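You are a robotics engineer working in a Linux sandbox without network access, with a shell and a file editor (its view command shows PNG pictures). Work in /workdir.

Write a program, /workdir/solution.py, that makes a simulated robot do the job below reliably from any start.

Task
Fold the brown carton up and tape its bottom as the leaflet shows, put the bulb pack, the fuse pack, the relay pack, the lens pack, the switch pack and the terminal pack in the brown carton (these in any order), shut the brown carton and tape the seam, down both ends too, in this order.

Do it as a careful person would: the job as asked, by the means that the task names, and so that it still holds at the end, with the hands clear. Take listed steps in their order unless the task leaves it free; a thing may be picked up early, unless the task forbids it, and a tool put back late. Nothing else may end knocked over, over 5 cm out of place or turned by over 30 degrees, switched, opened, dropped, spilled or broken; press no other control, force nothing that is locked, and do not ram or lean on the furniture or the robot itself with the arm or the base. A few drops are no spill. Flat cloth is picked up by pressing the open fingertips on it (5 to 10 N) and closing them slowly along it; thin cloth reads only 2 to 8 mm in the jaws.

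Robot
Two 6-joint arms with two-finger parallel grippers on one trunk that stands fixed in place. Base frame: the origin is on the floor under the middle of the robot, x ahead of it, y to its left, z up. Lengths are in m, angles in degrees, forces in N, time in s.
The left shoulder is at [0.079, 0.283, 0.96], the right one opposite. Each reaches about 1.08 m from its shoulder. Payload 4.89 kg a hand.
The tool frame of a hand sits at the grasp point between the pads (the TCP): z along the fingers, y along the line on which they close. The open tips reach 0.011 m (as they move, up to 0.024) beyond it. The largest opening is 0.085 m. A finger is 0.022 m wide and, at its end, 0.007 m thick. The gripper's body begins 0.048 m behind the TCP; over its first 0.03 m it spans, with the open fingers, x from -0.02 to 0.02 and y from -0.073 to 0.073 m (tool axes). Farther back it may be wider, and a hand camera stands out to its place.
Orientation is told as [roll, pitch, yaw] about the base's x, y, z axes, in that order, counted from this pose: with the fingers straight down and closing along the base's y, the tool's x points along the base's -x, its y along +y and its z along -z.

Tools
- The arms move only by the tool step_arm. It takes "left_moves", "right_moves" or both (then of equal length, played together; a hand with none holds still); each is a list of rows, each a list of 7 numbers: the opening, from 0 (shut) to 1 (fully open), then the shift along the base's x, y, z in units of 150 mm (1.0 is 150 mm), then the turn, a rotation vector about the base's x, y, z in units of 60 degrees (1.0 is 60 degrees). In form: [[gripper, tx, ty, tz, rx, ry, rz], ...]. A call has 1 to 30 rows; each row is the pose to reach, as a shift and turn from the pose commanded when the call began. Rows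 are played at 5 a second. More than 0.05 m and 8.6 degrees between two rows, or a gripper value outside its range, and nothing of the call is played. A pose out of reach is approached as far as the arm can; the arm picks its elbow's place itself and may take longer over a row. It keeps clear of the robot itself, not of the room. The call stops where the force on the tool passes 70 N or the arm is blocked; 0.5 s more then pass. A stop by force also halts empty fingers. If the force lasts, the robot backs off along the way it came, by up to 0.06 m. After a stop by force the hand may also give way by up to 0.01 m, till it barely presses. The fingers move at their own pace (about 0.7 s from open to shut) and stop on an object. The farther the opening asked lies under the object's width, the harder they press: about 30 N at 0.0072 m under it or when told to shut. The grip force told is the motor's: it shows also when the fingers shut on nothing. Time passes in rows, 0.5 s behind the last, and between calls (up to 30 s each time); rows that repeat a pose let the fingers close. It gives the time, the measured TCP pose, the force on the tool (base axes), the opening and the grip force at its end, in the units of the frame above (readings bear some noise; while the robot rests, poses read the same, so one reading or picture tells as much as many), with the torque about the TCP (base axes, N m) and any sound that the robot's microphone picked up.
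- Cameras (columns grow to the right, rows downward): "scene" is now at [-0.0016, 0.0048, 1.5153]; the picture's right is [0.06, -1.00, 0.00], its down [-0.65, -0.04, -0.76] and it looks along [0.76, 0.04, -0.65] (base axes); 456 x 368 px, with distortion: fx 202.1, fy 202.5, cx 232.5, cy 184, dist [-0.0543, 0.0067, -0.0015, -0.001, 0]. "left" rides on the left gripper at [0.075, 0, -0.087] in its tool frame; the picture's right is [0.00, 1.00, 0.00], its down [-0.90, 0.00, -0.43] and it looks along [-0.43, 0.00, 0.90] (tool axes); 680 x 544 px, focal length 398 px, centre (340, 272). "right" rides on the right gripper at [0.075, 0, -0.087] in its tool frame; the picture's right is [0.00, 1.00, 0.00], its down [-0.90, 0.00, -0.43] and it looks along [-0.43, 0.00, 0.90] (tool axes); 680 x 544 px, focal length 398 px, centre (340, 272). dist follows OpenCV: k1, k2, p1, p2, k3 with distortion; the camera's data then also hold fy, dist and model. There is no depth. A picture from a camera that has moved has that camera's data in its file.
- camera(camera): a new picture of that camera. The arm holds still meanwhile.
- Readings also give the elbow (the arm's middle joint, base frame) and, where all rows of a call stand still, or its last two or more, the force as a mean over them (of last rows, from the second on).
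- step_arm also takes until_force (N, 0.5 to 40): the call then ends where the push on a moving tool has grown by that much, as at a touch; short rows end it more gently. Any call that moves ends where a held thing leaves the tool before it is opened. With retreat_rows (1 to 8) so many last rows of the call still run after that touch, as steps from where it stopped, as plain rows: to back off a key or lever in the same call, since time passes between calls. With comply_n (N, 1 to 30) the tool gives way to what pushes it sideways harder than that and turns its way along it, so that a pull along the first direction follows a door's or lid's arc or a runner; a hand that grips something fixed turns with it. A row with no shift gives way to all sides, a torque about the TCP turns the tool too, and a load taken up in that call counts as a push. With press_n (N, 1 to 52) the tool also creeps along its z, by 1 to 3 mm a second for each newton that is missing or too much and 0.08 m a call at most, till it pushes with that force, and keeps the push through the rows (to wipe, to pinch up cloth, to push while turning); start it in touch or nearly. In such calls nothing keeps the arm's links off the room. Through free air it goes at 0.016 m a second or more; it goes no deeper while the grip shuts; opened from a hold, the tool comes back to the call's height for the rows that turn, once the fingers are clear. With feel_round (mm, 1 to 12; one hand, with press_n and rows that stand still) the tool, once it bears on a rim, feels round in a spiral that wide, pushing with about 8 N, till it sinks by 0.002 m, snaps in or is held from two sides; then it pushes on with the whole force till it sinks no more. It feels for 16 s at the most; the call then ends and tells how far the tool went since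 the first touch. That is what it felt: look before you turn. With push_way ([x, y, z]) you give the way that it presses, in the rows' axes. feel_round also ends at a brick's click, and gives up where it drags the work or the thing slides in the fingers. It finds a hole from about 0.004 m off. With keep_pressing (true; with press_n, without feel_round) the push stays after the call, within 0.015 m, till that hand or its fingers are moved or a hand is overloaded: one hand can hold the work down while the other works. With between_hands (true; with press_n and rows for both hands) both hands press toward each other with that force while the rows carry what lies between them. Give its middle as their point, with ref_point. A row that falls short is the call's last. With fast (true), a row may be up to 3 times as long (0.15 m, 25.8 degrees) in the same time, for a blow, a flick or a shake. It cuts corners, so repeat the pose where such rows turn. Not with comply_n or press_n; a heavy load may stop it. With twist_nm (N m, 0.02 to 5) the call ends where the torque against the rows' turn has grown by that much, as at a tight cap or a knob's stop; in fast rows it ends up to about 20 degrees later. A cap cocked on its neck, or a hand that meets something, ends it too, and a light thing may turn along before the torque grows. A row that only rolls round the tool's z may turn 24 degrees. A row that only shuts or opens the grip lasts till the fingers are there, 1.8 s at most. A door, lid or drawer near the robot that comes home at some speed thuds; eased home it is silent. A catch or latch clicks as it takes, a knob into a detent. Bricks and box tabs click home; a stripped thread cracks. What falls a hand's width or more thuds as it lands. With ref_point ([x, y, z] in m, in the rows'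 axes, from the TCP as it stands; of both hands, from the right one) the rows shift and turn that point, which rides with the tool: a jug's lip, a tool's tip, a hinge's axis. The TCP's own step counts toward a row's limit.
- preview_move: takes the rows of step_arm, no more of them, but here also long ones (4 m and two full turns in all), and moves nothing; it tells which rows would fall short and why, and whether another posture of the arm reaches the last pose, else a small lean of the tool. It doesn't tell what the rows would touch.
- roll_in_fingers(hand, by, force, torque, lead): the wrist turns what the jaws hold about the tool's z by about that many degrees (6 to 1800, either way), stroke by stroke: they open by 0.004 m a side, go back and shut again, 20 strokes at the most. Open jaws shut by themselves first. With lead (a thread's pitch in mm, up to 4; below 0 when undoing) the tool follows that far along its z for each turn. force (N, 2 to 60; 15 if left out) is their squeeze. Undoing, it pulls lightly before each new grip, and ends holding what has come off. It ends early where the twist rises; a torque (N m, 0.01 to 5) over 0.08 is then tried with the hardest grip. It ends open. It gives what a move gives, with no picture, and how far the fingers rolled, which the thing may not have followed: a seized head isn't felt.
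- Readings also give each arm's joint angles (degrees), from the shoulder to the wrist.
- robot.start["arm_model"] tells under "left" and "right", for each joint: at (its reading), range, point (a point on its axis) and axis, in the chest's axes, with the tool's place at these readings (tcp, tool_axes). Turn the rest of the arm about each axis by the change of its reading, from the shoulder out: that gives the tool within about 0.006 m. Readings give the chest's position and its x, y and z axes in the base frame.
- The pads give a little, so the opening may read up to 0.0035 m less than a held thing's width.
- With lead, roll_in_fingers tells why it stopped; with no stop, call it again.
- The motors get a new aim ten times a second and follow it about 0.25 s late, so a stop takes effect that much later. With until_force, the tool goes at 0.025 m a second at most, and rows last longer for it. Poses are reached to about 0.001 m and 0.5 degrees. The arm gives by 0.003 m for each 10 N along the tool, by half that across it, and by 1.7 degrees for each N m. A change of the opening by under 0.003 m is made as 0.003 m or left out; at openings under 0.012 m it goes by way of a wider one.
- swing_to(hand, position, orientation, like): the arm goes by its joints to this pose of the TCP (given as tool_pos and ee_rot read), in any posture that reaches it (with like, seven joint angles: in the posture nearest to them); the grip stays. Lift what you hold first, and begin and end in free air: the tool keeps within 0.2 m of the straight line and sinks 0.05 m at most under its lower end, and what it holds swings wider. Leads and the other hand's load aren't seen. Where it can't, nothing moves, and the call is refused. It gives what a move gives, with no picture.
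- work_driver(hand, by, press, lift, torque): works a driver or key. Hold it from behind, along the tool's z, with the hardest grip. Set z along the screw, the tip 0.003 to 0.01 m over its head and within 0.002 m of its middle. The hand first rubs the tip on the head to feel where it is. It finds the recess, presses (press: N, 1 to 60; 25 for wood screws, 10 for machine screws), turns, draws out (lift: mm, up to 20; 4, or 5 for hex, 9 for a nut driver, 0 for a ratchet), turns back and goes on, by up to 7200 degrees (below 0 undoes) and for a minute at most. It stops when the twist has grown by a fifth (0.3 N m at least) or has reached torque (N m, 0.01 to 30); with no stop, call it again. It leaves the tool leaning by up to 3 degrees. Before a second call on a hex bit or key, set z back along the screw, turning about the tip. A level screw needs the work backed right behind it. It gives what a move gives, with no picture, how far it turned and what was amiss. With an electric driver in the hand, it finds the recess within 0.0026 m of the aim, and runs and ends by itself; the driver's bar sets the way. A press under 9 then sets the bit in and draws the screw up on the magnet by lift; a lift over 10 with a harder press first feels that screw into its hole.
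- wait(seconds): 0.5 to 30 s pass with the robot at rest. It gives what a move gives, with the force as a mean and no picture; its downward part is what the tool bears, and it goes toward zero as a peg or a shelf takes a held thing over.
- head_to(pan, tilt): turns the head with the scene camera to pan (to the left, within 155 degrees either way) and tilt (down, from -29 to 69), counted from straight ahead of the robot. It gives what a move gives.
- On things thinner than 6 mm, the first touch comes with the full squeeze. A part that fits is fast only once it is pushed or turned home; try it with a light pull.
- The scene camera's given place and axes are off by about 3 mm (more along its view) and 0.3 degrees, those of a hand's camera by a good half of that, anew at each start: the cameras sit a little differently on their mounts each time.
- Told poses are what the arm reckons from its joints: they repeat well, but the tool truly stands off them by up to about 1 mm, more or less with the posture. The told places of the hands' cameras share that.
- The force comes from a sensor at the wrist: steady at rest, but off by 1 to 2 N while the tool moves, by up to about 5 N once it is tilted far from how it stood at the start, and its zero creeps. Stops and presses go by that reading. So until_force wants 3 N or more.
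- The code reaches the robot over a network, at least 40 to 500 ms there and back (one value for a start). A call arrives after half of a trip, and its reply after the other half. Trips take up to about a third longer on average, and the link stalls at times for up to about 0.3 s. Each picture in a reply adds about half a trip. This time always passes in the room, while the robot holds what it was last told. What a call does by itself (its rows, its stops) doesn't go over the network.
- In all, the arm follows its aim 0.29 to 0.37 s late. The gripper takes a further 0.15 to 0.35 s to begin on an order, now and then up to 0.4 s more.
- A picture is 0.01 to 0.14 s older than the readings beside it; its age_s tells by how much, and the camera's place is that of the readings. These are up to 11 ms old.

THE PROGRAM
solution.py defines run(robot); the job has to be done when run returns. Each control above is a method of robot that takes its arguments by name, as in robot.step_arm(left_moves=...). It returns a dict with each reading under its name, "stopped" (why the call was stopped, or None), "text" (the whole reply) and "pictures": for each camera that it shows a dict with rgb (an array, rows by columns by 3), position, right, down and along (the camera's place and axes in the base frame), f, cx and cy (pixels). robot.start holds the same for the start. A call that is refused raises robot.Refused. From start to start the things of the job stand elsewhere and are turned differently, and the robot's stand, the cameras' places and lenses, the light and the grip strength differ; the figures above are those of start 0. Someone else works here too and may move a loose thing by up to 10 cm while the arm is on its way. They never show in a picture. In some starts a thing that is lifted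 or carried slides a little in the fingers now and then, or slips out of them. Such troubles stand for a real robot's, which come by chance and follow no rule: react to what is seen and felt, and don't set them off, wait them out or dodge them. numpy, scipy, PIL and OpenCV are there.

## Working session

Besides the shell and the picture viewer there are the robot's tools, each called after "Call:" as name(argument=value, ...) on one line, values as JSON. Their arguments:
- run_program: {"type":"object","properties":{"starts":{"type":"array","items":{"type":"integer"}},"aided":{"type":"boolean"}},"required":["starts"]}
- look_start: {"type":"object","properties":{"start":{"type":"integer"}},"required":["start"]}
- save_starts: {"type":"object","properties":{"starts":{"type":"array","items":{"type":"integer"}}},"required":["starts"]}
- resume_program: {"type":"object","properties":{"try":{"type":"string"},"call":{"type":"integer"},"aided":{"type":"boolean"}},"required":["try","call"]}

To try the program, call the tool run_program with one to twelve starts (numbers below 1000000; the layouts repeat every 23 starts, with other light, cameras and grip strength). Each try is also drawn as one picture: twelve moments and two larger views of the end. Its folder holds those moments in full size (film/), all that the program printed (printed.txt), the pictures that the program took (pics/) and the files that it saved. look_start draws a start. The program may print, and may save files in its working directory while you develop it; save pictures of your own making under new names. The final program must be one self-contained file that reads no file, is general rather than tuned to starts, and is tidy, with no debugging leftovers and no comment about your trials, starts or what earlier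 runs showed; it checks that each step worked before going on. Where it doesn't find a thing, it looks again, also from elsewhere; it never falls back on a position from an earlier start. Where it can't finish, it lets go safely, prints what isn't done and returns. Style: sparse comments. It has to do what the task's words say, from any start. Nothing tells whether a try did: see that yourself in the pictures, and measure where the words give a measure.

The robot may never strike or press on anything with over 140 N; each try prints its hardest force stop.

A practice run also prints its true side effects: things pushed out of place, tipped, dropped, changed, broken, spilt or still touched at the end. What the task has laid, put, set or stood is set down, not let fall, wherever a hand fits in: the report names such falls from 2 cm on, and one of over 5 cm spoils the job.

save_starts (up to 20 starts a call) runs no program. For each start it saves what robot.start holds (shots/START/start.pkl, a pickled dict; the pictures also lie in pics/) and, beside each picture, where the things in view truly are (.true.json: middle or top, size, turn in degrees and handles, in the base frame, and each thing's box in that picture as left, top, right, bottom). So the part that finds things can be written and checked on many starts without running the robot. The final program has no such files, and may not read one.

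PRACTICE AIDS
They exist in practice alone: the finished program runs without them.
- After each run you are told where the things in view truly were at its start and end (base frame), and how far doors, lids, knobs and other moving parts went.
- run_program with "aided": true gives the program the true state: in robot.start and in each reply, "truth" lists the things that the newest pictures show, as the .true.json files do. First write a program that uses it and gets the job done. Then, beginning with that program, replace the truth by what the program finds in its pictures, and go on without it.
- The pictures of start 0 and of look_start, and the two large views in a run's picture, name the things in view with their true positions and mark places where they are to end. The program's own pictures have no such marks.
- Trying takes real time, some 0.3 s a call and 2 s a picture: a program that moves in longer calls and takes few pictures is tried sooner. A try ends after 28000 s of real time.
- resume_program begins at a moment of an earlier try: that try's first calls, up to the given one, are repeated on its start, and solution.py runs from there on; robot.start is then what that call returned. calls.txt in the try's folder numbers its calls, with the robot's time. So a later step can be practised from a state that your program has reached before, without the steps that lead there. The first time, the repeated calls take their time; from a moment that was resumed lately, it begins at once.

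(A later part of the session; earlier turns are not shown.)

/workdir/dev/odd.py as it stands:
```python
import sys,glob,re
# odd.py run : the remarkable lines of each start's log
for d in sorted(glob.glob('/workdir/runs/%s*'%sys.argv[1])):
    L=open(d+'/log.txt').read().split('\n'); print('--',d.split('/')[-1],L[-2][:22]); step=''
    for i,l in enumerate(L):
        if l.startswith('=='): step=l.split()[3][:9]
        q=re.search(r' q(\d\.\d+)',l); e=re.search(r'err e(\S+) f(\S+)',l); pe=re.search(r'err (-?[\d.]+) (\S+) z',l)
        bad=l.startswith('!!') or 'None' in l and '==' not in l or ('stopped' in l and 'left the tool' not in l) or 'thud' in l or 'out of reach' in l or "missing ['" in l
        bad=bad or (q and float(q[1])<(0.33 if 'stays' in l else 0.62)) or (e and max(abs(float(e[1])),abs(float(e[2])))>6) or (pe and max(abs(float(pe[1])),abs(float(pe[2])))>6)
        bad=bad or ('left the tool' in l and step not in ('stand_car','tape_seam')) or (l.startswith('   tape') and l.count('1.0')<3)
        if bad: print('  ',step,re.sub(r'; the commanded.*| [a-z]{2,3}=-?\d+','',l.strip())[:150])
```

Call:
run_program(starts=[0,1,4,5,6,11,12,13,14,15,16,17], aided=true)

```text
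start 0: the program ran to its end; ended at 1434 s after 577 calls; force stops 0; side effects: none; picture: runs/048_start0/film.png
truly, at the start (base frame, m): brown carton middle [0.843, -0.094, 0.722], turned -97.0 degrees; bulb pack middle [0.807, 0.234, 0.742], turned -99.0 degrees; brown carton inside top [0.802, -0.089, 0.798], turned -97.0 degrees; fuse pack middle [0.79, 0.15, 0.742], turned -104.0 degrees; relay pack middle [0.885, 0.219, 0.742], turned -100.0 degrees; lens pack middle [0.869, 0.135, 0.742], turned -97.0 degrees; switch pack middle [0.964, 0.204, 0.742], turned -103.0 degrees; terminal pack middle [0.947, 0.12, 0.742], turned -101.0 degrees; brown carton back bottom flap middle [0.74, -0.232, 0.731], turned to 0.0 degrees (shut 90.0, open 0.0); brown carton right bottom flap middle [0.74, -0.263, 0.724], turned to -0.0 degrees (shut 90.0, open 0.0); brown carton front bottom flap middle [0.758, -0.083, 0.722], turned to 0.0 degrees (shut 90.0, open 0.0); brown carton left bottom flap middle [0.765, -0.054, 0.728], turned to 0.0 degrees (shut 90.0, open 0.0); brown carton back wall middle [0.826, -0.242, 0.731], turned to 178.0 degrees (shut 90.0, open 0.0); green packing tray middle [0.877, 0.177, 0.726], turned -101.0 degrees; brown carton left wall middle [0.847, -0.064, 0.728], turned to 2.0 degrees (shut 90.0, open 0.0); brown carton back top flap middle [0.911, -0.253, 0.731], turned to 0.0 degrees (shut 90.0, open 0.0)
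truly, at the end (base frame, m): brown carton middle [0.844, -0.071, 0.77], turned -46.0 degrees
truly, parts that move: brown carton back bottom flap turns from 90 (shut) to 0 (open) degrees: 0 at the start, -12.5 to 90.3 on the way, 90 at the end; brown carton right bottom flap turns from 90 (shut) to 0 (open) degrees: -0 at the start, -1 to 90.7 on the way, 89.7 at the end; brown carton front bottom flap turns from 90 (shut) to 0 (open) degrees: 0 at the start, -0.4 to 90.3 on the way, 90 at the end; brown carton left bottom flap turns from 90 (shut) to 0 (open) degrees: 0 at the start, 0 to 91.2 on the way, 89.7 at the end; brown carton back wall turns from 90 (shut) to 0 (open) degrees: 178 at the start, 45 to 178 on the way, 91.3 at the end; brown carton left wall turns from 90 (shut) to 0 (open) degrees: 2 at the start, 2 to 135 on the way, 88.7 at the end; brown carton back top flap turns from 90 (shut) to 0 (open) degrees: 0 at the start, -57.9 to 90.3 on the way, 90.2 at the end; brown carton front top flap turns from 90 (shut) to 0 (open) degrees: 0 at the start, -33.8 to 90.1 on the way, 90.1 at the end
OK

start 1: the program ran to its end; ended at 1249 s after 495 calls; force stops 0; side effects: none; picture: runs/048_start1/film.png
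truly, at the start (base frame, m): brown carton middle [0.765, -0.181, 0.722], turned -111.0 degrees; bulb pack middle [0.681, 0.128, 0.742], turned -82.0 degrees; brown carton inside top [0.726, -0.166, 0.798], turned -111.0 degrees; fuse pack middle [0.691, 0.042, 0.742], turned -87.0 degrees; relay pack middle [0.761, 0.136, 0.742], turned -83.0 degrees; lens pack middle [0.77, 0.051, 0.742], turned -80.0 degrees; switch pack middle [0.84, 0.145, 0.742], turned -86.0 degrees; terminal pack middle [0.85, 0.06, 0.742], turned -84.0 degrees; brown carton back wall middle [0.712, -0.321, 0.731], turned to 178.0 degrees (shut 90.0, open 0.0); brown carton back bottom flap middle [0.632, -0.291, 0.731], turned to 0.0 degrees (shut 90.0, open 0.0); brown carton back top flap middle [0.793, -0.352, 0.731], turned to 0.0 degrees (shut 90.0, open 0.0); brown carton front bottom flap middle [0.685, -0.151, 0.722], turned to 0.0 degrees (shut 90.0, open 0.0); brown carton left wall middle [0.776, -0.153, 0.728], turned to 2.0 degrees (shut 90.0, open 0.0); brown carton left bottom flap middle [0.699, -0.124, 0.728], turned to 0.0 degrees (shut 90.0, open 0.0); brown carton front top flap middle [0.846, -0.212, 0.722], turned to 0.0 degrees (shut 90.0, open 0.0); brown carton left top flap middle [0.853, -0.182, 0.728], turned to 0.0 degrees (shut 90.0, open 0.0)
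truly, at the end (base frame, m): brown carton middle [0.747, -0.139, 0.77], turned -48.0 degrees
truly, parts that move: brown carton back wall turns from 90 (shut) to 0 (open) degrees: 178 at the start, 45 to 178 on the way, 91.1 at the end; brown carton back bottom flap turns from 90 (shut) to 0 (open) degrees: 0 at the start, -14.6 to 90.3 on the way, 90 at the end; brown carton back top flap turns from 90 (shut) to 0 (open) degrees: 0 at the start, -40.8 to 90.3 on the way, 90.2 at the end; brown carton front bottom flap turns from 90 (shut) to 0 (open) degrees: 0 at the start, -0.4 to 90.3 on the way, 90 at the end; brown carton left wall turns from 90 (shut) to 0 (open) degrees: 2 at the start, 2 to 135 on the way, 88.9 at the end; brown carton left bottom flap turns from 90 (shut) to 0 (open) degrees: 0 at the start, -0.1 to 92 on the way, 89.7 at the end; brown carton front top flap turns from 90 (shut) to 0 (open) degrees: 0 at the start, -33.7 to 90 on the way, 90 at the end; brown carton left top flap turns from 90 (shut) to 0 (open) degrees: 0 at the start, -1 to 91.2 on the way, 89.9 at the end
OK

start 4: the program ran to its end; ended at 1352 s after 523 calls; force stops 0; side effects: none; picture: runs/048_start4/film.png
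truly, at the start (base frame, m): bulb pack middle [0.764, 0.164, 0.742], turned -82.0 degrees; brown carton inside top [0.811, -0.128, 0.798], turned -105.0 degrees; fuse pack middle [0.772, 0.079, 0.742], turned -87.0 degrees; relay pack middle [0.844, 0.172, 0.742], turned -83.0 degrees; lens pack middle [0.852, 0.086, 0.742], turned -80.0 degrees; switch pack middle [0.923, 0.18, 0.742], turned -86.0 degrees; terminal pack middle [0.931, 0.094, 0.742], turned -84.0 degrees; brown carton back bottom flap middle [0.73, -0.262, 0.731], turned to 0.0 degrees (shut 90.0, open 0.0); brown carton back wall middle [0.814, -0.284, 0.731], turned to 178.0 degrees (shut 90.0, open 0.0); brown carton back top flap middle [0.897, -0.306, 0.731], turned to 0.0 degrees (shut 90.0, open 0.0); brown carton front bottom flap middle [0.768, -0.117, 0.722], turned to 0.0 degrees (shut 90.0, open 0.0); brown carton left bottom flap middle [0.78, -0.089, 0.728], turned to 0.0 degrees (shut 90.0, open 0.0); brown carton left wall middle [0.859, -0.11, 0.728], turned to 2.0 degrees (shut 90.0, open 0.0); brown carton front top flap middle [0.935, -0.161, 0.722], turned to 0.0 degrees (shut 90.0, open 0.0); brown carton left top flap middle [0.939, -0.131, 0.728], turned to 0.0 degrees (shut 90.0, open 0.0); red tape gun middle [0.889, -0.527, 0.749], turned 8.0 degrees
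truly, at the end (base frame, m): brown carton middle [0.848, -0.096, 0.77], turned -48.0 degrees
truly, parts that move: brown carton back bottom flap turns from 90 (shut) to 0 (open) degrees: 0 at the start, -19.4 to 90.3 on the way, 90 at the end; brown carton back wall turns from 90 (shut) to 0 (open) degrees: 178 at the start, 45 to 178 on the way, 91.6 at the end; brown carton back top flap turns from 90 (shut) to 0 (open) degrees: 0 at the start, -58.6 to 90.3 on the way, 90.2 at the end; brown carton front bottom flap turns from 90 (shut) to 0 (open) degrees: 0 at the start, -0.6 to 90.3 on the way, 90 at the end; brown carton left bottom flap turns from 90 (shut) to 0 (open) degrees: 0 at the start, -0.3 to 92 on the way, 89.7 at the end; brown carton left wall turns from 90 (shut) to 0 (open) degrees: 2 at the start, 2 to 135 on the way, 88.4 at the end; brown carton front top flap turns from 90 (shut) to 0 (open) degrees: 0 at the start, -33.1 to 90 on the way, 90 at the end; brown carton left top flap turns from 90 (shut) to 0 (open) degrees: 0 at the start, -1 to 91.4 on the way, 89.9 at the end
OK

start 5: the program ran to its end; ended at 1522 s after 578 calls; force stops 0; side effects: post carton back top is still touched; post carton front top is still touched; picture: runs/048_start5/film.png
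truly, at the start (base frame, m): brown carton middle [0.771, -0.18, 0.722], turned -92.0 degrees; bulb pack middle [0.814, 0.171, 0.742], turned 167.0 degrees; brown carton inside top [0.729, -0.179, 0.798], turned -92.0 degrees; fuse pack middle [0.731, 0.194, 0.742], turned 162.0 degrees; relay pack middle [0.793, 0.094, 0.742], turned 166.0 degrees; lens pack middle [0.71, 0.117, 0.742], turned 169.0 degrees; switch pack middle [0.772, 0.017, 0.742], turned 163.0 degrees; terminal pack middle [0.689, 0.039, 0.742], turned 165.0 degrees; brown carton left bottom flap middle [0.69, -0.147, 0.728], turned to 0.0 degrees (shut 90.0, open 0.0); brown carton front bottom flap middle [0.685, -0.177, 0.722], turned to 0.0 degrees (shut 90.0, open 0.0); brown carton back bottom flap middle [0.679, -0.327, 0.731], turned to 0.0 degrees (shut 90.0, open 0.0); green packing tray middle [0.751, 0.105, 0.726], turned 165.0 degrees; brown carton left wall middle [0.772, -0.15, 0.728], turned to 2.0 degrees (shut 90.0, open 0.0); brown carton back wall middle [0.765, -0.33, 0.731], turned to 178.0 degrees (shut 90.0, open 0.0); brown carton left top flap middle [0.854, -0.153, 0.728], turned to 0.0 degrees (shut 90.0, open 0.0); brown carton front top flap middle [0.857, -0.183, 0.722], turned to 0.0 degrees (shut 90.0, open 0.0)
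truly, at the end (base frame, m): brown carton middle [0.742, -0.126, 0.77], turned -43.0 degrees; brown carton front top flap middle [0.716, -0.154, 0.818], turned to 90.2 degrees (shut 90.0, open 0.0); brown carton back top flap middle [0.666, -0.213, 0.818], turned to 90.2 degrees (shut 90.0, open 0.0); brown carton left wall middle [0.612, -0.111, 0.77], turned to 88.8 degrees (shut 90.0, open 0.0); brown carton back wall middle [0.64, -0.241, 0.77], turned to 91.2 degrees (shut 90.0, open 0.0); brown carton right top flap middle [0.741, -0.231, 0.814], turned to 89.9 degrees (shut 90.0, open 0.0); brown carton right wall middle [0.769, -0.256, 0.77], turned to 88.8 degrees (shut 90.0, open 0.0); red tape gun middle [0.786, -0.353, 0.749], turned -129.0 degrees; green packing tray middle [0.751, 0.105, 0.726], turned 165.0 degrees; carton leaflet middle [1.117, -0.266, 0.853], turned -89.0 degrees
truly, parts that move: brown carton left bottom flap turns from 90 (shut) to 0 (open) degrees: 0 at the start, 0 to 93.1 on the way, 89.7 at the end; brown carton front bottom flap turns from 90 (shut) to 0 (open) degrees: 0 at the start, 0 to 90.3 on the way, 90 at the end; brown carton back bottom flap turns from 90 (shut) to 0 (open) degrees: 0 at the start, -14.7 to 90.3 on the way, 90 at the end; brown carton left wall turns from 90 (shut) to 0 (open) degrees: 2 at the start, 2 to 135 on the way, 88.8 at the end; brown carton back wall turns from 90 (shut) to 0 (open) degrees: 178 at the start, 45 to 178 on the way, 91.2 at the end; brown carton left top flap turns from 90 (shut) to 0 (open) degrees: 0 at the start, -0.4 to 90.6 on the way, 89.9 at the end; brown carton front top flap turns from 90 (shut) to 0 (open) degrees: 0 at the start, -33.9 to 90.2 on the way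, 90.2 at the end; brown carton back top flap turns from 90 (shut) to 0 (open) degrees: 0 at the start, -59.6 to 90.3 on the way, 90.2 at the end
!! #491 Failed('there is no room for the arms') ['seal:1672', 'put_gun_back:1616', 'take_gun:1545', 'choose:753']
!! #520 Failed('there is no room for the arms') ['seal:1670', 'fetch_gun:1599', 'take_gun:1545', 'choose:753']
!! #549 Failed('there is no room for the arms') ['seal:1670', 'fetch_gun:1599', 'take_gun:1545', 'choose:753']
!! #578 Failed('there is no room for the arms') ['seal:1670', 'fetch_gun:1599', 'take_gun:1545', 'choose:753']
FAILED #578 Failed('shut it and tape the seam') ['work:2144']

start 6: the program ran to its end; ended at 2083 s after 838 calls; force stops 0; side effects: none; picture: runs/048_start6/film.png
truly, at the start (base frame, m): brown carton middle [0.851, -0.299, 0.722], turned -97.0 degrees; bulb pack middle [0.969, 0.008, 0.742], turned 119.0 degrees; brown carton inside top [0.809, -0.294, 0.798], turned -97.0 degrees; fuse pack middle [0.931, 0.084, 0.742], turned 114.0 degrees; relay pack middle [0.898, -0.028, 0.742], turned 118.0 degrees; lens pack middle [0.859, 0.048, 0.742], turned 121.0 degrees; switch pack middle [0.827, -0.064, 0.742], turned 115.0 degrees; terminal pack middle [0.788, 0.012, 0.742], turned 117.0 degrees; brown carton back bottom flap middle [0.748, -0.437, 0.731], turned to 0.0 degrees (shut 90.0, open 0.0); brown carton front bottom flap middle [0.765, -0.289, 0.722], turned to 0.0 degrees (shut 90.0, open 0.0); brown carton left bottom flap middle [0.773, -0.259, 0.728], turned to 0.0 degrees (shut 90.0, open 0.0); brown carton back wall middle [0.833, -0.448, 0.731], turned to 178.0 degrees (shut 90.0, open 0.0); green packing tray middle [0.879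, 0.01, 0.726], turned 117.0 degrees; brown carton left wall middle [0.854, -0.269, 0.728], turned to 2.0 degrees (shut 90.0, open 0.0)
truly, at the end (base frame, m): brown carton middle [0.823, -0.18, 0.77], turned -33.0 degrees
truly, parts that move: brown carton back bottom flap turns from 90 (shut) to 0 (open) degrees: 0 at the start, -13.1 to 90.3 on the way, 90 at the end; brown carton front bottom flap turns from 90 (shut) to 0 (open) degrees: 0 at the start, -0.4 to 90.3 on the way, 90 at the end; brown carton left bottom flap turns from 90 (shut) to 0 (open) degrees: 0 at the start, 0 to 90.2 on the way, 89.7 at the end; brown carton back wall turns from 90 (shut) to 0 (open) degrees: 178 at the start, 45 to 178 on the way, 91.8 at the end; brown carton left wall turns from 90 (shut) to 0 (open) degrees: 2 at the start, 2 to 135 on the way, 88.2 at the end; brown carton back top flap turns from 90 (shut) to 0 (open) degrees: 0 at the start, -56.2 to 90.3 on the way, 90.2 at the end; brown carton front top flap turns from 90 (shut) to 0 (open) degrees: 0 at the start, -34.9 to 90.3 on the way, 90.2 at the end; brown carton left top flap turns from 90 (shut) to 0 (open) degrees: 0 at the start, -0.6 to 91.9 on the way, 89.9 at the end
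!! #565 Failed('the tape does not lie along the seam and down both ends') ['seal:1673', 'check_tape:1680']
!! #655 Failed('the tape does not lie along the seam and down both ends') ['seal:1673', 'check_tape:1680']
!! #745 Failed('the tape does not lie along the seam and down both ends') ['seal:1673', 'check_tape:1680']
OK

start 11: the program ran to its end; ended at 1274 s after 496 calls; force stops 0; side effects: none; picture: runs/048_start11/film.png
truly, at the start (base frame, m): brown carton middle [0.718, -0.211, 0.722], turned -78.0 degrees; bulb pack middle [0.774, 0.169, 0.742], turned 167.0 degrees; brown carton inside top [0.677, -0.22, 0.798], turned -78.0 degrees; fuse pack middle [0.691, 0.191, 0.742], turned 162.0 degrees; relay pack middle [0.753, 0.091, 0.742], turned 166.0 degrees; lens pack middle [0.67, 0.114, 0.742], turned 169.0 degrees; switch pack middle [0.732, 0.014, 0.742], turned 163.0 degrees; terminal pack middle [0.649, 0.037, 0.742], turned 165.0 degrees; brown carton back bottom flap middle [0.664, -0.376, 0.731], turned to 0.0 degrees (shut 90.0, open 0.0); brown carton back wall middle [0.749, -0.358, 0.731], turned to 178.0 degrees (shut 90.0, open 0.0); brown carton front bottom flap middle [0.634, -0.229, 0.722], turned to 0.0 degrees (shut 90.0, open 0.0); brown carton left bottom flap middle [0.632, -0.198, 0.728], turned to 0.0 degrees (shut 90.0, open 0.0); brown carton left wall middle [0.712, -0.182, 0.728], turned to 2.0 degrees (shut 90.0, open 0.0); green packing tray middle [0.712, 0.103, 0.726], turned 165.0 degrees; brown carton back top flap middle [0.833, -0.34, 0.731], turned to 0.0 degrees (shut 90.0, open 0.0); brown carton front top flap middle [0.803, -0.194, 0.722], turned to 0.0 degrees (shut 90.0,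 open 0.0)
truly, at the end (base frame, m): brown carton middle [0.745, -0.145, 0.77], turned -48.0 degrees
truly, parts that move: brown carton back bottom flap turns from 90 (shut) to 0 (open) degrees: 0 at the start, -13.5 to 90.3 on the way, 90 at the end; brown carton back wall turns from 90 (shut) to 0 (open) degrees: 178 at the start, 45 to 178 on the way, 91.9 at the end; brown carton front bottom flap turns from 90 (shut) to 0 (open) degrees: 0 at the start, -0.4 to 90.3 on the way, 90 at the end; brown carton left bottom flap turns from 90 (shut) to 0 (open) degrees: 0 at the start, -0.1 to 90.4 on the way, 89.7 at the end; brown carton left wall turns from 90 (shut) to 0 (open) degrees: 2 at the start, 2 to 135 on the way, 88.1 at the end; brown carton back top flap turns from 90 (shut) to 0 (open) degrees: 0 at the start, -41.2 to 90.3 on the way, 90.2 at the end; brown carton front top flap turns from 90 (shut) to 0 (open) degrees: 0 at the start, -33.1 to 90.3 on the way, 90.2 at the end; brown carton left top flap turns from 90 (shut) to 0 (open) degrees: 0 at the start, -1 to 91.3 on the way, 89.9 at the end
OK

start 12: the program ran to its end; ended at 518 s after 208 calls; force stops 0; side effects: post carton back bottom is still touched; post carton front bottom is still touched; picture: runs/048_start12/film.png
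truly, at the start (base frame, m): brown carton middle [0.713, -0.254, 0.722], turned -86.0 degrees; bulb pack middle [0.822, -0.02, 0.742], turned 43.0 degrees; brown carton inside top [0.672, -0.257, 0.798], turned -86.0 degrees; fuse pack middle [0.887, 0.036, 0.742], turned 38.0 degrees; relay pack middle [0.77, 0.04, 0.742], turned 42.0 degrees; lens pack middle [0.835, 0.096, 0.742], turned 45.0 degrees; switch pack middle [0.717, 0.1, 0.742], turned 39.0 degrees; terminal pack middle [0.782, 0.157, 0.742], turned 41.0 degrees; brown carton back bottom flap middle [0.639, -0.41, 0.731], turned to 0.0 degrees (shut 90.0, open 0.0); brown carton front bottom flap middle [0.627, -0.261, 0.722], turned to 0.0 degrees (shut 90.0, open 0.0); brown carton left bottom flap middle [0.629, -0.23, 0.728], turned to 0.0 degrees (shut 90.0, open 0.0); brown carton back wall middle [0.725, -0.404, 0.731], turned to 178.0 degrees (shut 90.0, open 0.0); brown carton left wall middle [0.711, -0.224, 0.728], turned to 2.0 degrees (shut 90.0, open 0.0); brown carton back top flap middle [0.811, -0.397, 0.731], turned to 0.0 degrees (shut 90.0, open 0.0); brown carton front top flap middle [0.8, -0.248, 0.722], turned to 0.0 degrees (shut 90.0, open 0.0); brown carton left top flap middle [0.793, -0.218, 0.728], turned to 0.0 degrees (shut 90.0, open 0.0)
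truly, at the end (base frame, m): brown carton middle [0.61, -0.169, 0.844], turned -42.0 degrees; bulb pack middle [0.822, -0.02, 0.742], turned 43.0 degrees; brown carton inside top [0.662, -0.112, 0.886], turned -42.0 degrees; fuse pack middle [0.887, 0.036, 0.742], turned 38.0 degrees; relay pack middle [0.77, 0.04, 0.742], turned 42.0 degrees; lens pack middle [0.835, 0.096, 0.742], turned 45.0 degrees; brown carton left bottom flap middle [0.612, -0.068, 0.888], turned to 90.0 degrees (shut 90.0, open 0.0); brown carton back bottom flap middle [0.691, -0.086, 0.892], turned to 90.3 degrees (shut 90.0, open 0.0); brown carton front bottom flap middle [0.636, -0.14, 0.892], turned to 90.3 degrees (shut 90.0, open 0.0); brown carton left wall middle [0.585, -0.041, 0.844], turned to 88.4 degrees (shut 90.0, open 0.0); brown carton back wall middle [0.717, -0.058, 0.844], turned to 91.6 degrees (shut 90.0, open 0.0); brown carton right bottom flap middle [0.715, -0.159, 0.888], turned to 90.0 degrees (shut 90.0, open 0.0); brown carton left top flap middle [0.584, -0.041, 0.761], turned to -1.1 degrees (shut 90.0, open 0.0); brown carton right wall middle [0.742, -0.185, 0.844], turned to 88.4 degrees (shut 90.0, open 0.0); brown carton front top flap middle [0.611, -0.167, 0.758], turned to 2.8 degrees (shut 90.0, open 0.0); brown carton right top flap middle [0.741, -0.185, 0.762], turned to 1.2 degrees (shut 90.0, open 0.0)
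truly, parts that move: brown carton back bottom flap turns from 90 (shut) to 0 (open) degrees: 0 at the start, -17.6 to 90.3 on the way, 90.3 at the end; brown carton front bottom flap turns from 90 (shut) to 0 (open) degrees: 0 at the start, -0.8 to 90.3 on the way, 90.3 at the end; brown carton left bottom flap turns from 90 (shut) to 0 (open) degrees: 0 at the start, 0 to 90.6 on the way, 90 at the end; brown carton back wall turns from 90 (shut) to 0 (open) degrees: 178 at the start, 45 to 178 on the way, 91.6 at the end; brown carton left wall turns from 90 (shut) to 0 (open) degrees: 2 at the start, 2 to 135 on the way, 88.4 at the end; brown carton back top flap turns from 90 (shut) to 0 (open) degrees: 0 at the start, 0 to 3.1 on the way, 1.4 at the end; brown carton front top flap turns from 90 (shut) to 0 (open) degrees: 0 at the start, 0 to 5.3 on the way, 2.8 at the end; brown carton left top flap turns from 90 (shut) to 0 (open) degrees: 0 at the start, -1.2 to 0 on the way, -1.1 at the end
!! #101 Slipped('a thing has slipped out of the right hand') ['seal:1671', 'tape_seam:1644', 'do:840', 'play:823', 'check_loads:1580', 'check_loads:837']
!! #136 Failed('the tape gun was not found') ['seal:1670', 'fetch_gun:1599', 'take_gun:1544', 'see_gun:1533']
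!! #172 Failed('the tape gun was not found') ['seal:1670', 'fetch_gun:1599', 'take_gun:1544', 'see_gun:1533']
!! #208 Failed('the tape gun was not found') ['seal:1670', 'fetch_gun:1599', 'take_gun:1544', 'see_gun:1533']
FAILED #208 Failed('tape its bottom') ['work:2144']

start 13: the program ran to its end; ended at 1369 s after 478 calls; force stops 0; side effects: none; picture: runs/048_start13/film.png
truly, at the start (base frame, m): brown carton middle [0.768, -0.079, 0.722], turned -45.0 degrees; bulb pack middle [0.763, 0.296, 0.742], turned -104.0 degrees; brown carton inside top [0.738, -0.109, 0.798], turned -45.0 degrees; fuse pack middle [0.738, 0.214, 0.742], turned -109.0 degrees; relay pack middle [0.839, 0.274, 0.742], turned -105.0 degrees; lens pack middle [0.815, 0.191, 0.742], turned -102.0 degrees; switch pack middle [0.916, 0.251, 0.742], turned -108.0 degrees; terminal pack middle [0.892, 0.169, 0.742], turned -106.0 degrees; brown carton left bottom flap middle [0.689, -0.117, 0.728], turned to 0.0 degrees (shut 90.0, open 0.0); green packing tray middle [0.827, 0.232, 0.726], turned -106.0 degrees; brown carton front bottom flap middle [0.707, -0.141, 0.722], turned to 0.0 degrees (shut 90.0, open 0.0); brown carton left wall middle [0.746, -0.058, 0.728], turned to 2.0 degrees (shut 90.0, open 0.0); brown carton back bottom flap middle [0.814, -0.246, 0.731], turned to 0.0 degrees (shut 90.0, open 0.0); brown carton left top flap middle [0.804, 0.001, 0.728], turned to 0.0 degrees (shut 90.0, open 0.0); brown carton front top flap middle [0.828, -0.018, 0.722], turned to 0.0 degrees (shut 90.0, open 0.0)
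truly, at the end (base frame, m): brown carton middle [0.795, -0.079, 0.77], turned -48.0 degrees
truly, parts that move: brown carton left bottom flap turns from 90 (shut) to 0 (open) degrees: 0 at the start, 0 to 92 on the way, 89.7 at the end; brown carton front bottom flap turns from 90 (shut) to 0 (open) degrees: 0 at the start, 0 to 90.3 on the way, 90 at the end; brown carton left wall turns from 90 (shut) to 0 (open) degrees: 2 at the start, 2 to 135 on the way, 88.3 at the end; brown carton back bottom flap turns from 90 (shut) to 0 (open) degrees: 0 at the start, -19.4 to 90.3 on the way, 89.9 at the end; brown carton left top flap turns from 90 (shut) to 0 (open) degrees: 0 at the start, -0.9 to 90 on the way, 89.9 at the end; brown carton front top flap turns from 90 (shut) to 0 (open) degrees: 0 at the start, -33.1 to 90.1 on the way, 90.1 at the end; brown carton back wall turns from 90 (shut) to 0 (open) degrees: 178 at the start, 45 to 178 on the way, 91.7 at the end; brown carton right bottom flap turns from 90 (shut) to 0 (open) degrees: -0 at the start, -1 to 92.1 on the way, 89.7 at the end
OK

start 14: the program ran to its end; ended at 1331 s after 549 calls; force stops 0; side effects: none; picture: runs/048_start14/film.png
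truly, at the start (base frame, m): brown carton middle [0.865, -0.181, 0.722], turned -83.0 degrees; bulb pack middle [0.807, 0.175, 0.742], turned -108.0 degrees; brown carton inside top [0.823, -0.186, 0.798], turned -83.0 degrees; fuse pack middle [0.778, 0.094, 0.742], turned -113.0 degrees; relay pack middle [0.882, 0.148, 0.742], turned -109.0 degrees; lens pack middle [0.853, 0.067, 0.742], turned -106.0 degrees; switch pack middle [0.957, 0.12, 0.742], turned -112.0 degrees; terminal pack middle [0.928, 0.04, 0.742], turned -110.0 degrees; brown carton left bottom flap middle [0.78, -0.161, 0.728], turned to 0.0 degrees (shut 90.0, open 0.0); brown carton front bottom flap middle [0.779, -0.192, 0.722], turned to 0.0 degrees (shut 90.0, open 0.0); brown carton back bottom flap middle [0.798, -0.34, 0.731], turned to 0.0 degrees (shut 90.0, open 0.0); brown carton right bottom flap middle [0.805, -0.37, 0.724], turned to -0.0 degrees (shut 90.0, open 0.0); brown carton left wall middle [0.861, -0.151, 0.728], turned to 2.0 degrees (shut 90.0, open 0.0); brown carton back wall middle [0.883, -0.33, 0.731], turned to 178.0 degrees (shut 90.0, open 0.0)
truly, at the end (base frame, m): brown carton middle [0.816, -0.124, 0.77], turned -35.0 degrees
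truly, parts that move: brown carton left bottom flap turns from 90 (shut) to 0 (open) degrees: 0 at the start, 0 to 91.3 on the way, 89.7 at the end; brown carton front bottom flap turns from 90 (shut) to 0 (open) degrees: 0 at the start, -0.1 to 90.3 on the way, 90 at the end; brown carton back bottom flap turns from 90 (shut) to 0 (open) degrees: 0 at the start, -19.4 to 90.3 on the way, 90 at the end; brown carton right bottom flap turns from 90 (shut) to 0 (open) degrees: -0 at the start, -0 to 91.6 on the way, 89.7 at the end; brown carton left wall turns from 90 (shut) to 0 (open) degrees: 2 at the start, 2 to 135 on the way, 88.3 at the end; brown carton back wall turns from 90 (shut) to 0 (open) degrees: 178 at the start, 45 to 178 on the way, 91.7 at the end; brown carton left top flap turns from 90 (shut) to 0 (open) degrees: 0 at the start, -1.2 to 91 on the way, 89.9 at the end; brown carton front top flap turns from 90 (shut) to 0 (open) degrees: 0 at the start, -48.8 to 90.3 on the way, 90.2 at the end
OK

start 15: the program ran to its end; ended at 1398 s after 503 calls; force stops 0; side effects: none; picture: runs/048_start15/film.png
truly, at the start (base frame, m): brown carton middle [0.766, -0.128, 0.722], turned -93.0 degrees; bulb pack middle [0.872, 0.089, 0.742], turned 100.0 degrees; brown carton inside top [0.724, -0.126, 0.798], turned -93.0 degrees; fuse pack middle [0.86, 0.174, 0.742], turned 95.0 degrees; relay pack middle [0.793, 0.078, 0.742], turned 99.0 degrees; lens pack middle [0.781, 0.163, 0.742], turned 102.0 degrees; switch pack middle [0.714, 0.067, 0.742], turned 96.0 degrees; terminal pack middle [0.702, 0.153, 0.742], turned 98.0 degrees; brown carton back bottom flap middle [0.673, -0.274, 0.731], turned to 0.0 degrees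 (shut 90.0, open 0.0); brown carton back wall middle [0.759, -0.278, 0.731], turned to 178.0 degrees (shut 90.0, open 0.0); brown carton front bottom flap middle [0.68, -0.124, 0.722], turned to 0.0 degrees (shut 90.0, open 0.0); brown carton back top flap middle [0.845, -0.282, 0.731], turned to 0.0 degrees (shut 90.0, open 0.0); brown carton left bottom flap middle [0.685, -0.094, 0.728], turned to 0.0 degrees (shut 90.0, open 0.0); brown carton left wall middle [0.767, -0.098, 0.728], turned to 2.0 degrees (shut 90.0, open 0.0); green packing tray middle [0.787, 0.121, 0.726], turned 98.0 degrees; brown carton front top flap middle [0.852, -0.132, 0.722], turned to 0.0 degrees (shut 90.0, open 0.0)
truly, at the end (base frame, m): brown carton middle [0.747, -0.113, 0.77], turned -46.0 degrees
truly, parts that move: brown carton back bottom flap turns from 90 (shut) to 0 (open) degrees: 0 at the start, -18.6 to 90.3 on the way, 89.9 at the end; brown carton back wall turns from 90 (shut) to 0 (open) degrees: 178 at the start, 45 to 178 on the way, 91.1 at the end; brown carton front bottom flap turns from 90 (shut) to 0 (open) degrees: 0 at the start, 0 to 90.3 on the way, 90 at the end; brown carton back top flap turns from 90 (shut) to 0 (open) degrees: 0 at the start, -38.4 to 90.3 on the way, 90.1 at the end; brown carton left bottom flap turns from 90 (shut) to 0 (open) degrees: 0 at the start, 0 to 92.8 on the way, 89.7 at the end; brown carton left wall turns from 90 (shut) to 0 (open) degrees: 2 at the start, 2 to 135 on the way, 88.9 at the end; brown carton front top flap turns from 90 (shut) to 0 (open) degrees: 0 at the start, -35.4 to 90.2 on the way, 90.1 at the end; brown carton left top flap turns from 90 (shut) to 0 (open) degrees: 0 at the start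, -0.9 to 91.8 on the way, 89.8 at the end
OK

start 16: the program ran to its end; ended at 1468 s after 583 calls; force stops 0; side effects: none; picture: runs/048_start16/film.png
truly, at the start (base frame, m): brown carton middle [0.868, -0.229, 0.722], turned -97.0 degrees; bulb pack middle [0.954, -0.008, 0.742], turned 87.0 degrees; brown carton inside top [0.826, -0.223, 0.798], turned -97.0 degrees; fuse pack middle [0.961, 0.078, 0.742], turned 82.0 degrees; relay pack middle [0.874, -0.002, 0.742], turned 86.0 degrees; lens pack middle [0.881, 0.084, 0.742], turned 89.0 degrees; switch pack middle [0.794, 0.005, 0.742], turned 83.0 degrees; terminal pack middle [0.801, 0.09, 0.742], turned 85.0 degrees; brown carton back bottom flap middle [0.763, -0.366, 0.731], turned to 0.0 degrees (shut 90.0, open 0.0); brown carton front bottom flap middle [0.782, -0.218, 0.722], turned to 0.0 degrees (shut 90.0, open 0.0); brown carton left bottom flap middle [0.79, -0.188, 0.728], turned to 0.0 degrees (shut 90.0, open 0.0); brown carton right bottom flap middle [0.763, -0.397, 0.724], turned to -0.0 degrees (shut 90.0, open 0.0); green packing tray middle [0.877, 0.041, 0.726], turned 85.0 degrees; brown carton back wall middle [0.849, -0.377, 0.731], turned to 178.0 degrees (shut 90.0, open 0.0); brown carton left wall middle [0.872, -0.199, 0.728], turned to 2.0 degrees (shut 90.0, open 0.0)
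truly, at the end (base frame, m): brown carton middle [0.846, -0.168, 0.77], turned -47.0 degrees
truly, parts that move: brown carton back bottom flap turns from 90 (shut) to 0 (open) degrees: 0 at the start, -19.1 to 90.3 on the way, 90 at the end; brown carton front bottom flap turns from 90 (shut) to 0 (open) degrees: 0 at the start, -0.3 to 90.3 on the way, 90 at the end; brown carton left bottom flap turns from 90 (shut) to 0 (open) degrees: 0 at the start, -0.2 to 92.7 on the way, 89.7 at the end; brown carton right bottom flap turns from 90 (shut) to 0 (open) degrees: -0 at the start, -0 to 92.8 on the way, 89.7 at the end; brown carton back wall turns from 90 (shut) to 0 (open) degrees: 178 at the start, 45 to 178 on the way, 91.3 at the end; brown carton left wall turns from 90 (shut) to 0 (open) degrees: 2 at the start, 2 to 135 on the way, 88.7 at the end; brown carton back top flap turns from 90 (shut) to 0 (open) degrees: 0 at the start, -57.6 to 90.3 on the way, 90.2 at the end; brown carton front top flap turns from 90 (shut) to 0 (open) degrees: 0 at the start, -33 to 90.2 on the way, 90.2 at the end
!! #316 Slipped('a thing has slipped out of the right hand') ['pack_up:1941', 'move_pack:1909', 'take_pack:1873', 'play:823', 'check_loads:1580', 'check_loads:837']
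OK

start 17: the program ran to its end; ended at 1533 s after 617 calls; force stops 0; side effects: post tray was pushed out of place; picture: runs/048_start17/film.png
truly, at the start (base frame, m): bulb pack middle [0.812, 0.025, 0.742], turned -33.0 degrees; brown carton inside top [0.813, -0.215, 0.798], turned -90.0 degrees; fuse pack middle [0.882, -0.025, 0.742], turned -38.0 degrees; relay pack middle [0.858, 0.09, 0.742], turned -34.0 degrees; lens pack middle [0.928, 0.04, 0.742], turned -31.0 degrees; switch pack middle [0.904, 0.155, 0.742], turned -37.0 degrees; terminal pack middle [0.974, 0.105, 0.742], turned -35.0 degrees; brown carton back bottom flap middle [0.769, -0.365, 0.731], turned to 0.0 degrees (shut 90.0, open 0.0); brown carton front bottom flap middle [0.769, -0.215, 0.722], turned to 0.0 degrees (shut 90.0, open 0.0); brown carton left bottom flap middle [0.773, -0.185, 0.728], turned to 0.0 degrees (shut 90.0, open 0.0); brown carton back wall middle [0.855, -0.365, 0.731], turned to 178.0 degrees (shut 90.0, open 0.0); brown carton left wall middle [0.855, -0.185, 0.728], turned to 2.0 degrees (shut 90.0, open 0.0); brown carton back top flap middle [0.942, -0.365, 0.731], turned to 0.0 degrees (shut 90.0, open 0.0); brown carton front top flap middle [0.942, -0.215, 0.722], turned to 0.0 degrees (shut 90.0, open 0.0); brown carton left top flap middle [0.938, -0.185, 0.728], turned to 0.0 degrees (shut 90.0, open 0.0); green packing tray middle [0.893, 0.065, 0.726], turned -35.0 degrees
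truly, at the end (base frame, m): brown carton middle [0.842, -0.145, 0.77], turned -48.0 degrees
truly, parts that move: brown carton back bottom flap turns from 90 (shut) to 0 (open) degrees: 0 at the start, -17.7 to 90.3 on the way, 90 at the end; brown carton front bottom flap turns from 90 (shut) to 0 (open) degrees: 0 at the start, 0 to 90.3 on the way, 90 at the end; brown carton left bottom flap turns from 90 (shut) to 0 (open) degrees: 0 at the start, 0 to 93.3 on the way, 89.7 at the end; brown carton back wall turns from 90 (shut) to 0 (open) degrees: 178 at the start, 45 to 178 on the way, 91.6 at the end; brown carton left wall turns from 90 (shut) to 0 (open) degrees: 2 at the start, 2 to 135 on the way, 88.4 at the end; brown carton back top flap turns from 90 (shut) to 0 (open) degrees: 0 at the start, -58.1 to 90.3 on the way, 90.2 at the end; brown carton front top flap turns from 90 (shut) to 0 (open) degrees: 0 at the start, -33 to 90 on the way, 90 at the end; brown carton left top flap turns from 90 (shut) to 0 (open) degrees: 0 at the start, -1.2 to 90.9 on the way, 89.9 at the end
OK
```

```bash
cd /workdir; python3 dev/odd.py 048 | cut -c1-135 | grep -v "stays q0.3" | awk '/^--/{n=0} n++<9'
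```

```text
-- 048_start0 == #577 t1434 end upr(
   move_pack #261 stopped in row 3 (right hand): the held thing left the tool
   move_pack #409 stopped in row 3 (left hand): the held thing left the tool
   fold_long #492 stopped in row 10 (right hand): the held thing left the tool
-- 048_start1 == #495 t1249 end upr(
   move_pack #277 stopped in row 10 (right hand): the force on the tool changed by as much as was asked
   take_gun hold None
-- 048_start11 == #496 t1274 end upr(
   put_gun_d tape [0.875, 1.0, 1.0]
   move_pack #310 relay q0.00 None
   move_pack #332 stopped in row 10 (right hand): the force on the tool changed by as much as was asked
   move_pack #345 stopped in row 3 (right hand): the held thing left the tool
   move_pack #367 stopped in row 3 (right hand): the held thing left the tool
   fold_long #425 see upr(0.6894 -0.2078 -48.1 c90 n90 f90 r90 l90) q0.88 err e8.0 f-1.9 yaw0.9
-- 048_start12 == #208 t518 end inv(0
   tape_seam #101 heard: thud | stopped in row 5 (right hand): the held thing left the tool
   tape_seam !! #101 Slipped('a thing has slipped out of the right hand') ['seal:1671', 'tape_seam:1644', 'do:840', 'play:823', 'check_
   take_gun gun None 0.15739042433437495
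   take_gun gun None 0.14956823577697193
   take_gun gun None 0.15054506793991826
   take_gun gun None 0.1544573716758971
   take_gun !! #136 Failed('the tape gun was not found') ['seal:1670', 'fetch_gun:1599', 'take_gun:1544', 'see_gun:1533']
   take_gun gun None 0.14981435794156067
-- 048_start13 == #478 t1369 end upr(
-- 048_start14 == #549 t1331 end upr(
   tip_carto #172 stopped in row 3 (left hand): the held thing left the tool
   tip_carto #202 stopped in row 3 (left hand): the held thing left the tool
   move_pack #274 stays q0.24
   move_pack #275 stopped in row 4 (right hand): the force on the tool changed by as much as was asked
   move_pack #279 stays q0.04
   move_pack #289 see upr(0.8004 -0.1585 -39.4 c90 n0 f0 r-37 l-34) q0.26 err e-2.5 f51.6 yaw-0.4
   move_pack #289 see upr(0.7700 -0.1978 -38.7 c90 n0 f0 r-37 l-34) q0.60 err e-1.0 f2.0 yaw0.3
   move_pack #289 see upr(0.7700 -0.1974 -38.7 c90 n0 f0 r-37 l-34) q0.61 err e-1.2 f2.3 yaw0.3
-- 048_start15 == #503 t1398 end upr(
   fold_long #83 see inv(0.7002 -0.1544 -46.8 c90 n90 f90 r90 l90) q0.81 err e-1.9 f6.9 yaw-1.8
   tip_carto #204 see upr(0.6840 -0.1420 -88.5 c90 n0 f0 r0 l0) q0.60 err e2.1 f0.9 yaw-0.5
   tip_carto #204 see upr(0.6841 -0.1420 -88.5 c90 n0 f0 r0 l0) q0.60 err e2.0 f1.1 yaw-0.5
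   tip_carto #204 see upr(0.6838 -0.1422 -88.5 c90 n0 f0 r0 l0) q0.60 err e2.2 f0.7 yaw-0.5
   tip_carto #204 see upr(0.6837 -0.1417 -88.4 c90 n0 f0 r0 l0) q0.60 err e1.7 f0.6 yaw-0.4
   tip_carto #204 see sid(0.7286 -0.1331 -87.9 c90 n0 f0 r0 l0) q0.53 err e-5.2 f45.8 yaw0.1
   tip_carto #204 see sid(0.7286 -0.1328 -87.9 c90 n0 f0 r0 l0) q0.53 err e-5.5 f45.8 yaw0.1
   tip_carto #204 see sid(0.7285 -0.1333 -87.7 c90 n0 f0 r0 l0) q0.53 err e-4.8 f45.7 yaw0.3
-- 048_start16 == #583 t1468 end upr(
   move_pack !! #316 Slipped('a thing has slipped out of the right hand') ['pack_up:1941', 'move_pack:1909', 'take_pack:1873', 'play:82
   let_go #318 right hand out of reach, approached as far as the arm can: row 8 (row 8: joint 3 at its end (1 is at the shoulder); shor
   move_pack #367 stopped in row 10 (right hand): the force on the tool changed by as much as was asked
   move_pack #455 stopped in row 10 (right hand): the force on the tool changed by as much as was asked
-- 048_start17 == #617 t1533 end upr(
   move_pack #456 terminal q0.00 None
   move_pack #460 seek terminal None
   move_pack #464 seek terminal None
   move_pack #468 seek terminal None
   move_pack missing ['terminal']
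   move_pack #488 seek terminal None
   move_pack #494 seek terminal None
   move_pack #499 seek terminal None
-- 048_start4 == #523 t1352 end upr(
   move_pack #274 stopped in row 10 (right hand): the force on the tool changed by as much as was asked
   fold_long #445 stopped in row 10 (right hand): the held thing left the tool
-- 048_start5 == #578 t1521 end upr(
   fold_long #96 see inv(0.6946 -0.1727 -45.4 c90 n90 f90 r90 l90) q0.82 err e-1.2 f6.3 yaw-1.4
   move_pack #320 stopped in row 3 (right hand): the held thing left the tool
   move_pack #342 stopped in row 3 (right hand): the held thing left the tool
   move_pack #364 stopped in row 3 (right hand): the held thing left the tool
   fold_long #410 stopped in row 11 (right hand): the held thing left the tool
   take_gun !! #491 Failed('there is no room for the arms') ['seal:1672', 'put_gun_back:1616', 'take_gun:1545', 'choose:753']
   shut_agai #516 see upr(0.7120 -0.2019 -42.6 c90 n90 f90 r90 l90) q0.60 err e31.4 f0.5 yaw0.4
   take_gun !! #520 Failed('there is no room for the arms') ['seal:1670', 'fetch_gun:1599', 'take_gun:1545', 'choose:753']
-- 048_start6 == #838 t2083 end upr(
   tip_carto #201 stopped in row 3 (left hand): the held thing left the tool
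   open_wide #264 see upr(0.7778 -0.2926 -42.8 c90 n0 f0 r-35 l-34) q0.64 err e6.6 f-3.9 yaw1.2
   open_wide #264 see upr(0.7781 -0.2928 -43.0 c90 n0 f0 r-35 l-34) q0.64 err e7.0 f-3.9 yaw1.0
   open_wide #264 see upr(0.7785 -0.2928 -42.9 c90 n0 f0 r-35 l-34) q0.64 err e7.2 f-3.6 yaw1.1
   open_wide #264 see upr(0.7785 -0.2925 -42.8 c90 n0 f0 r-35 l-34) q0.63 err e7.1 f-3.4 yaw1.2
   move_pack #297 stopped in row 3 (right hand): the held thing left the tool
   move_pack #341 stopped in row 3 (right hand): the held thing left the tool
   move_pack #425 stopped in row 3 (right hand): the held thing left the tool
```

```bash
cd /workdir && ls && wc -l src/*.py && ls runs | tail -20
```

```text
dev
pics
runs
shots
solution.py
src
start0
tools_dump.py
  349 src/a_geo.py
  346 src/b_see.py
  194 src/c_arms.py
  329 src/d_ways.py
  790 src/e_job.py
   10 src/z_run.py
 2018 total
046_start2
046_start3
046_start5
046_start8
047_start0
047_start11
047_start2
047_start5
048_start0
048_start1
048_start11
048_start12
048_start13
048_start14
048_start15
048_start16
048_start17
048_start4
048_start5
048_start6
```

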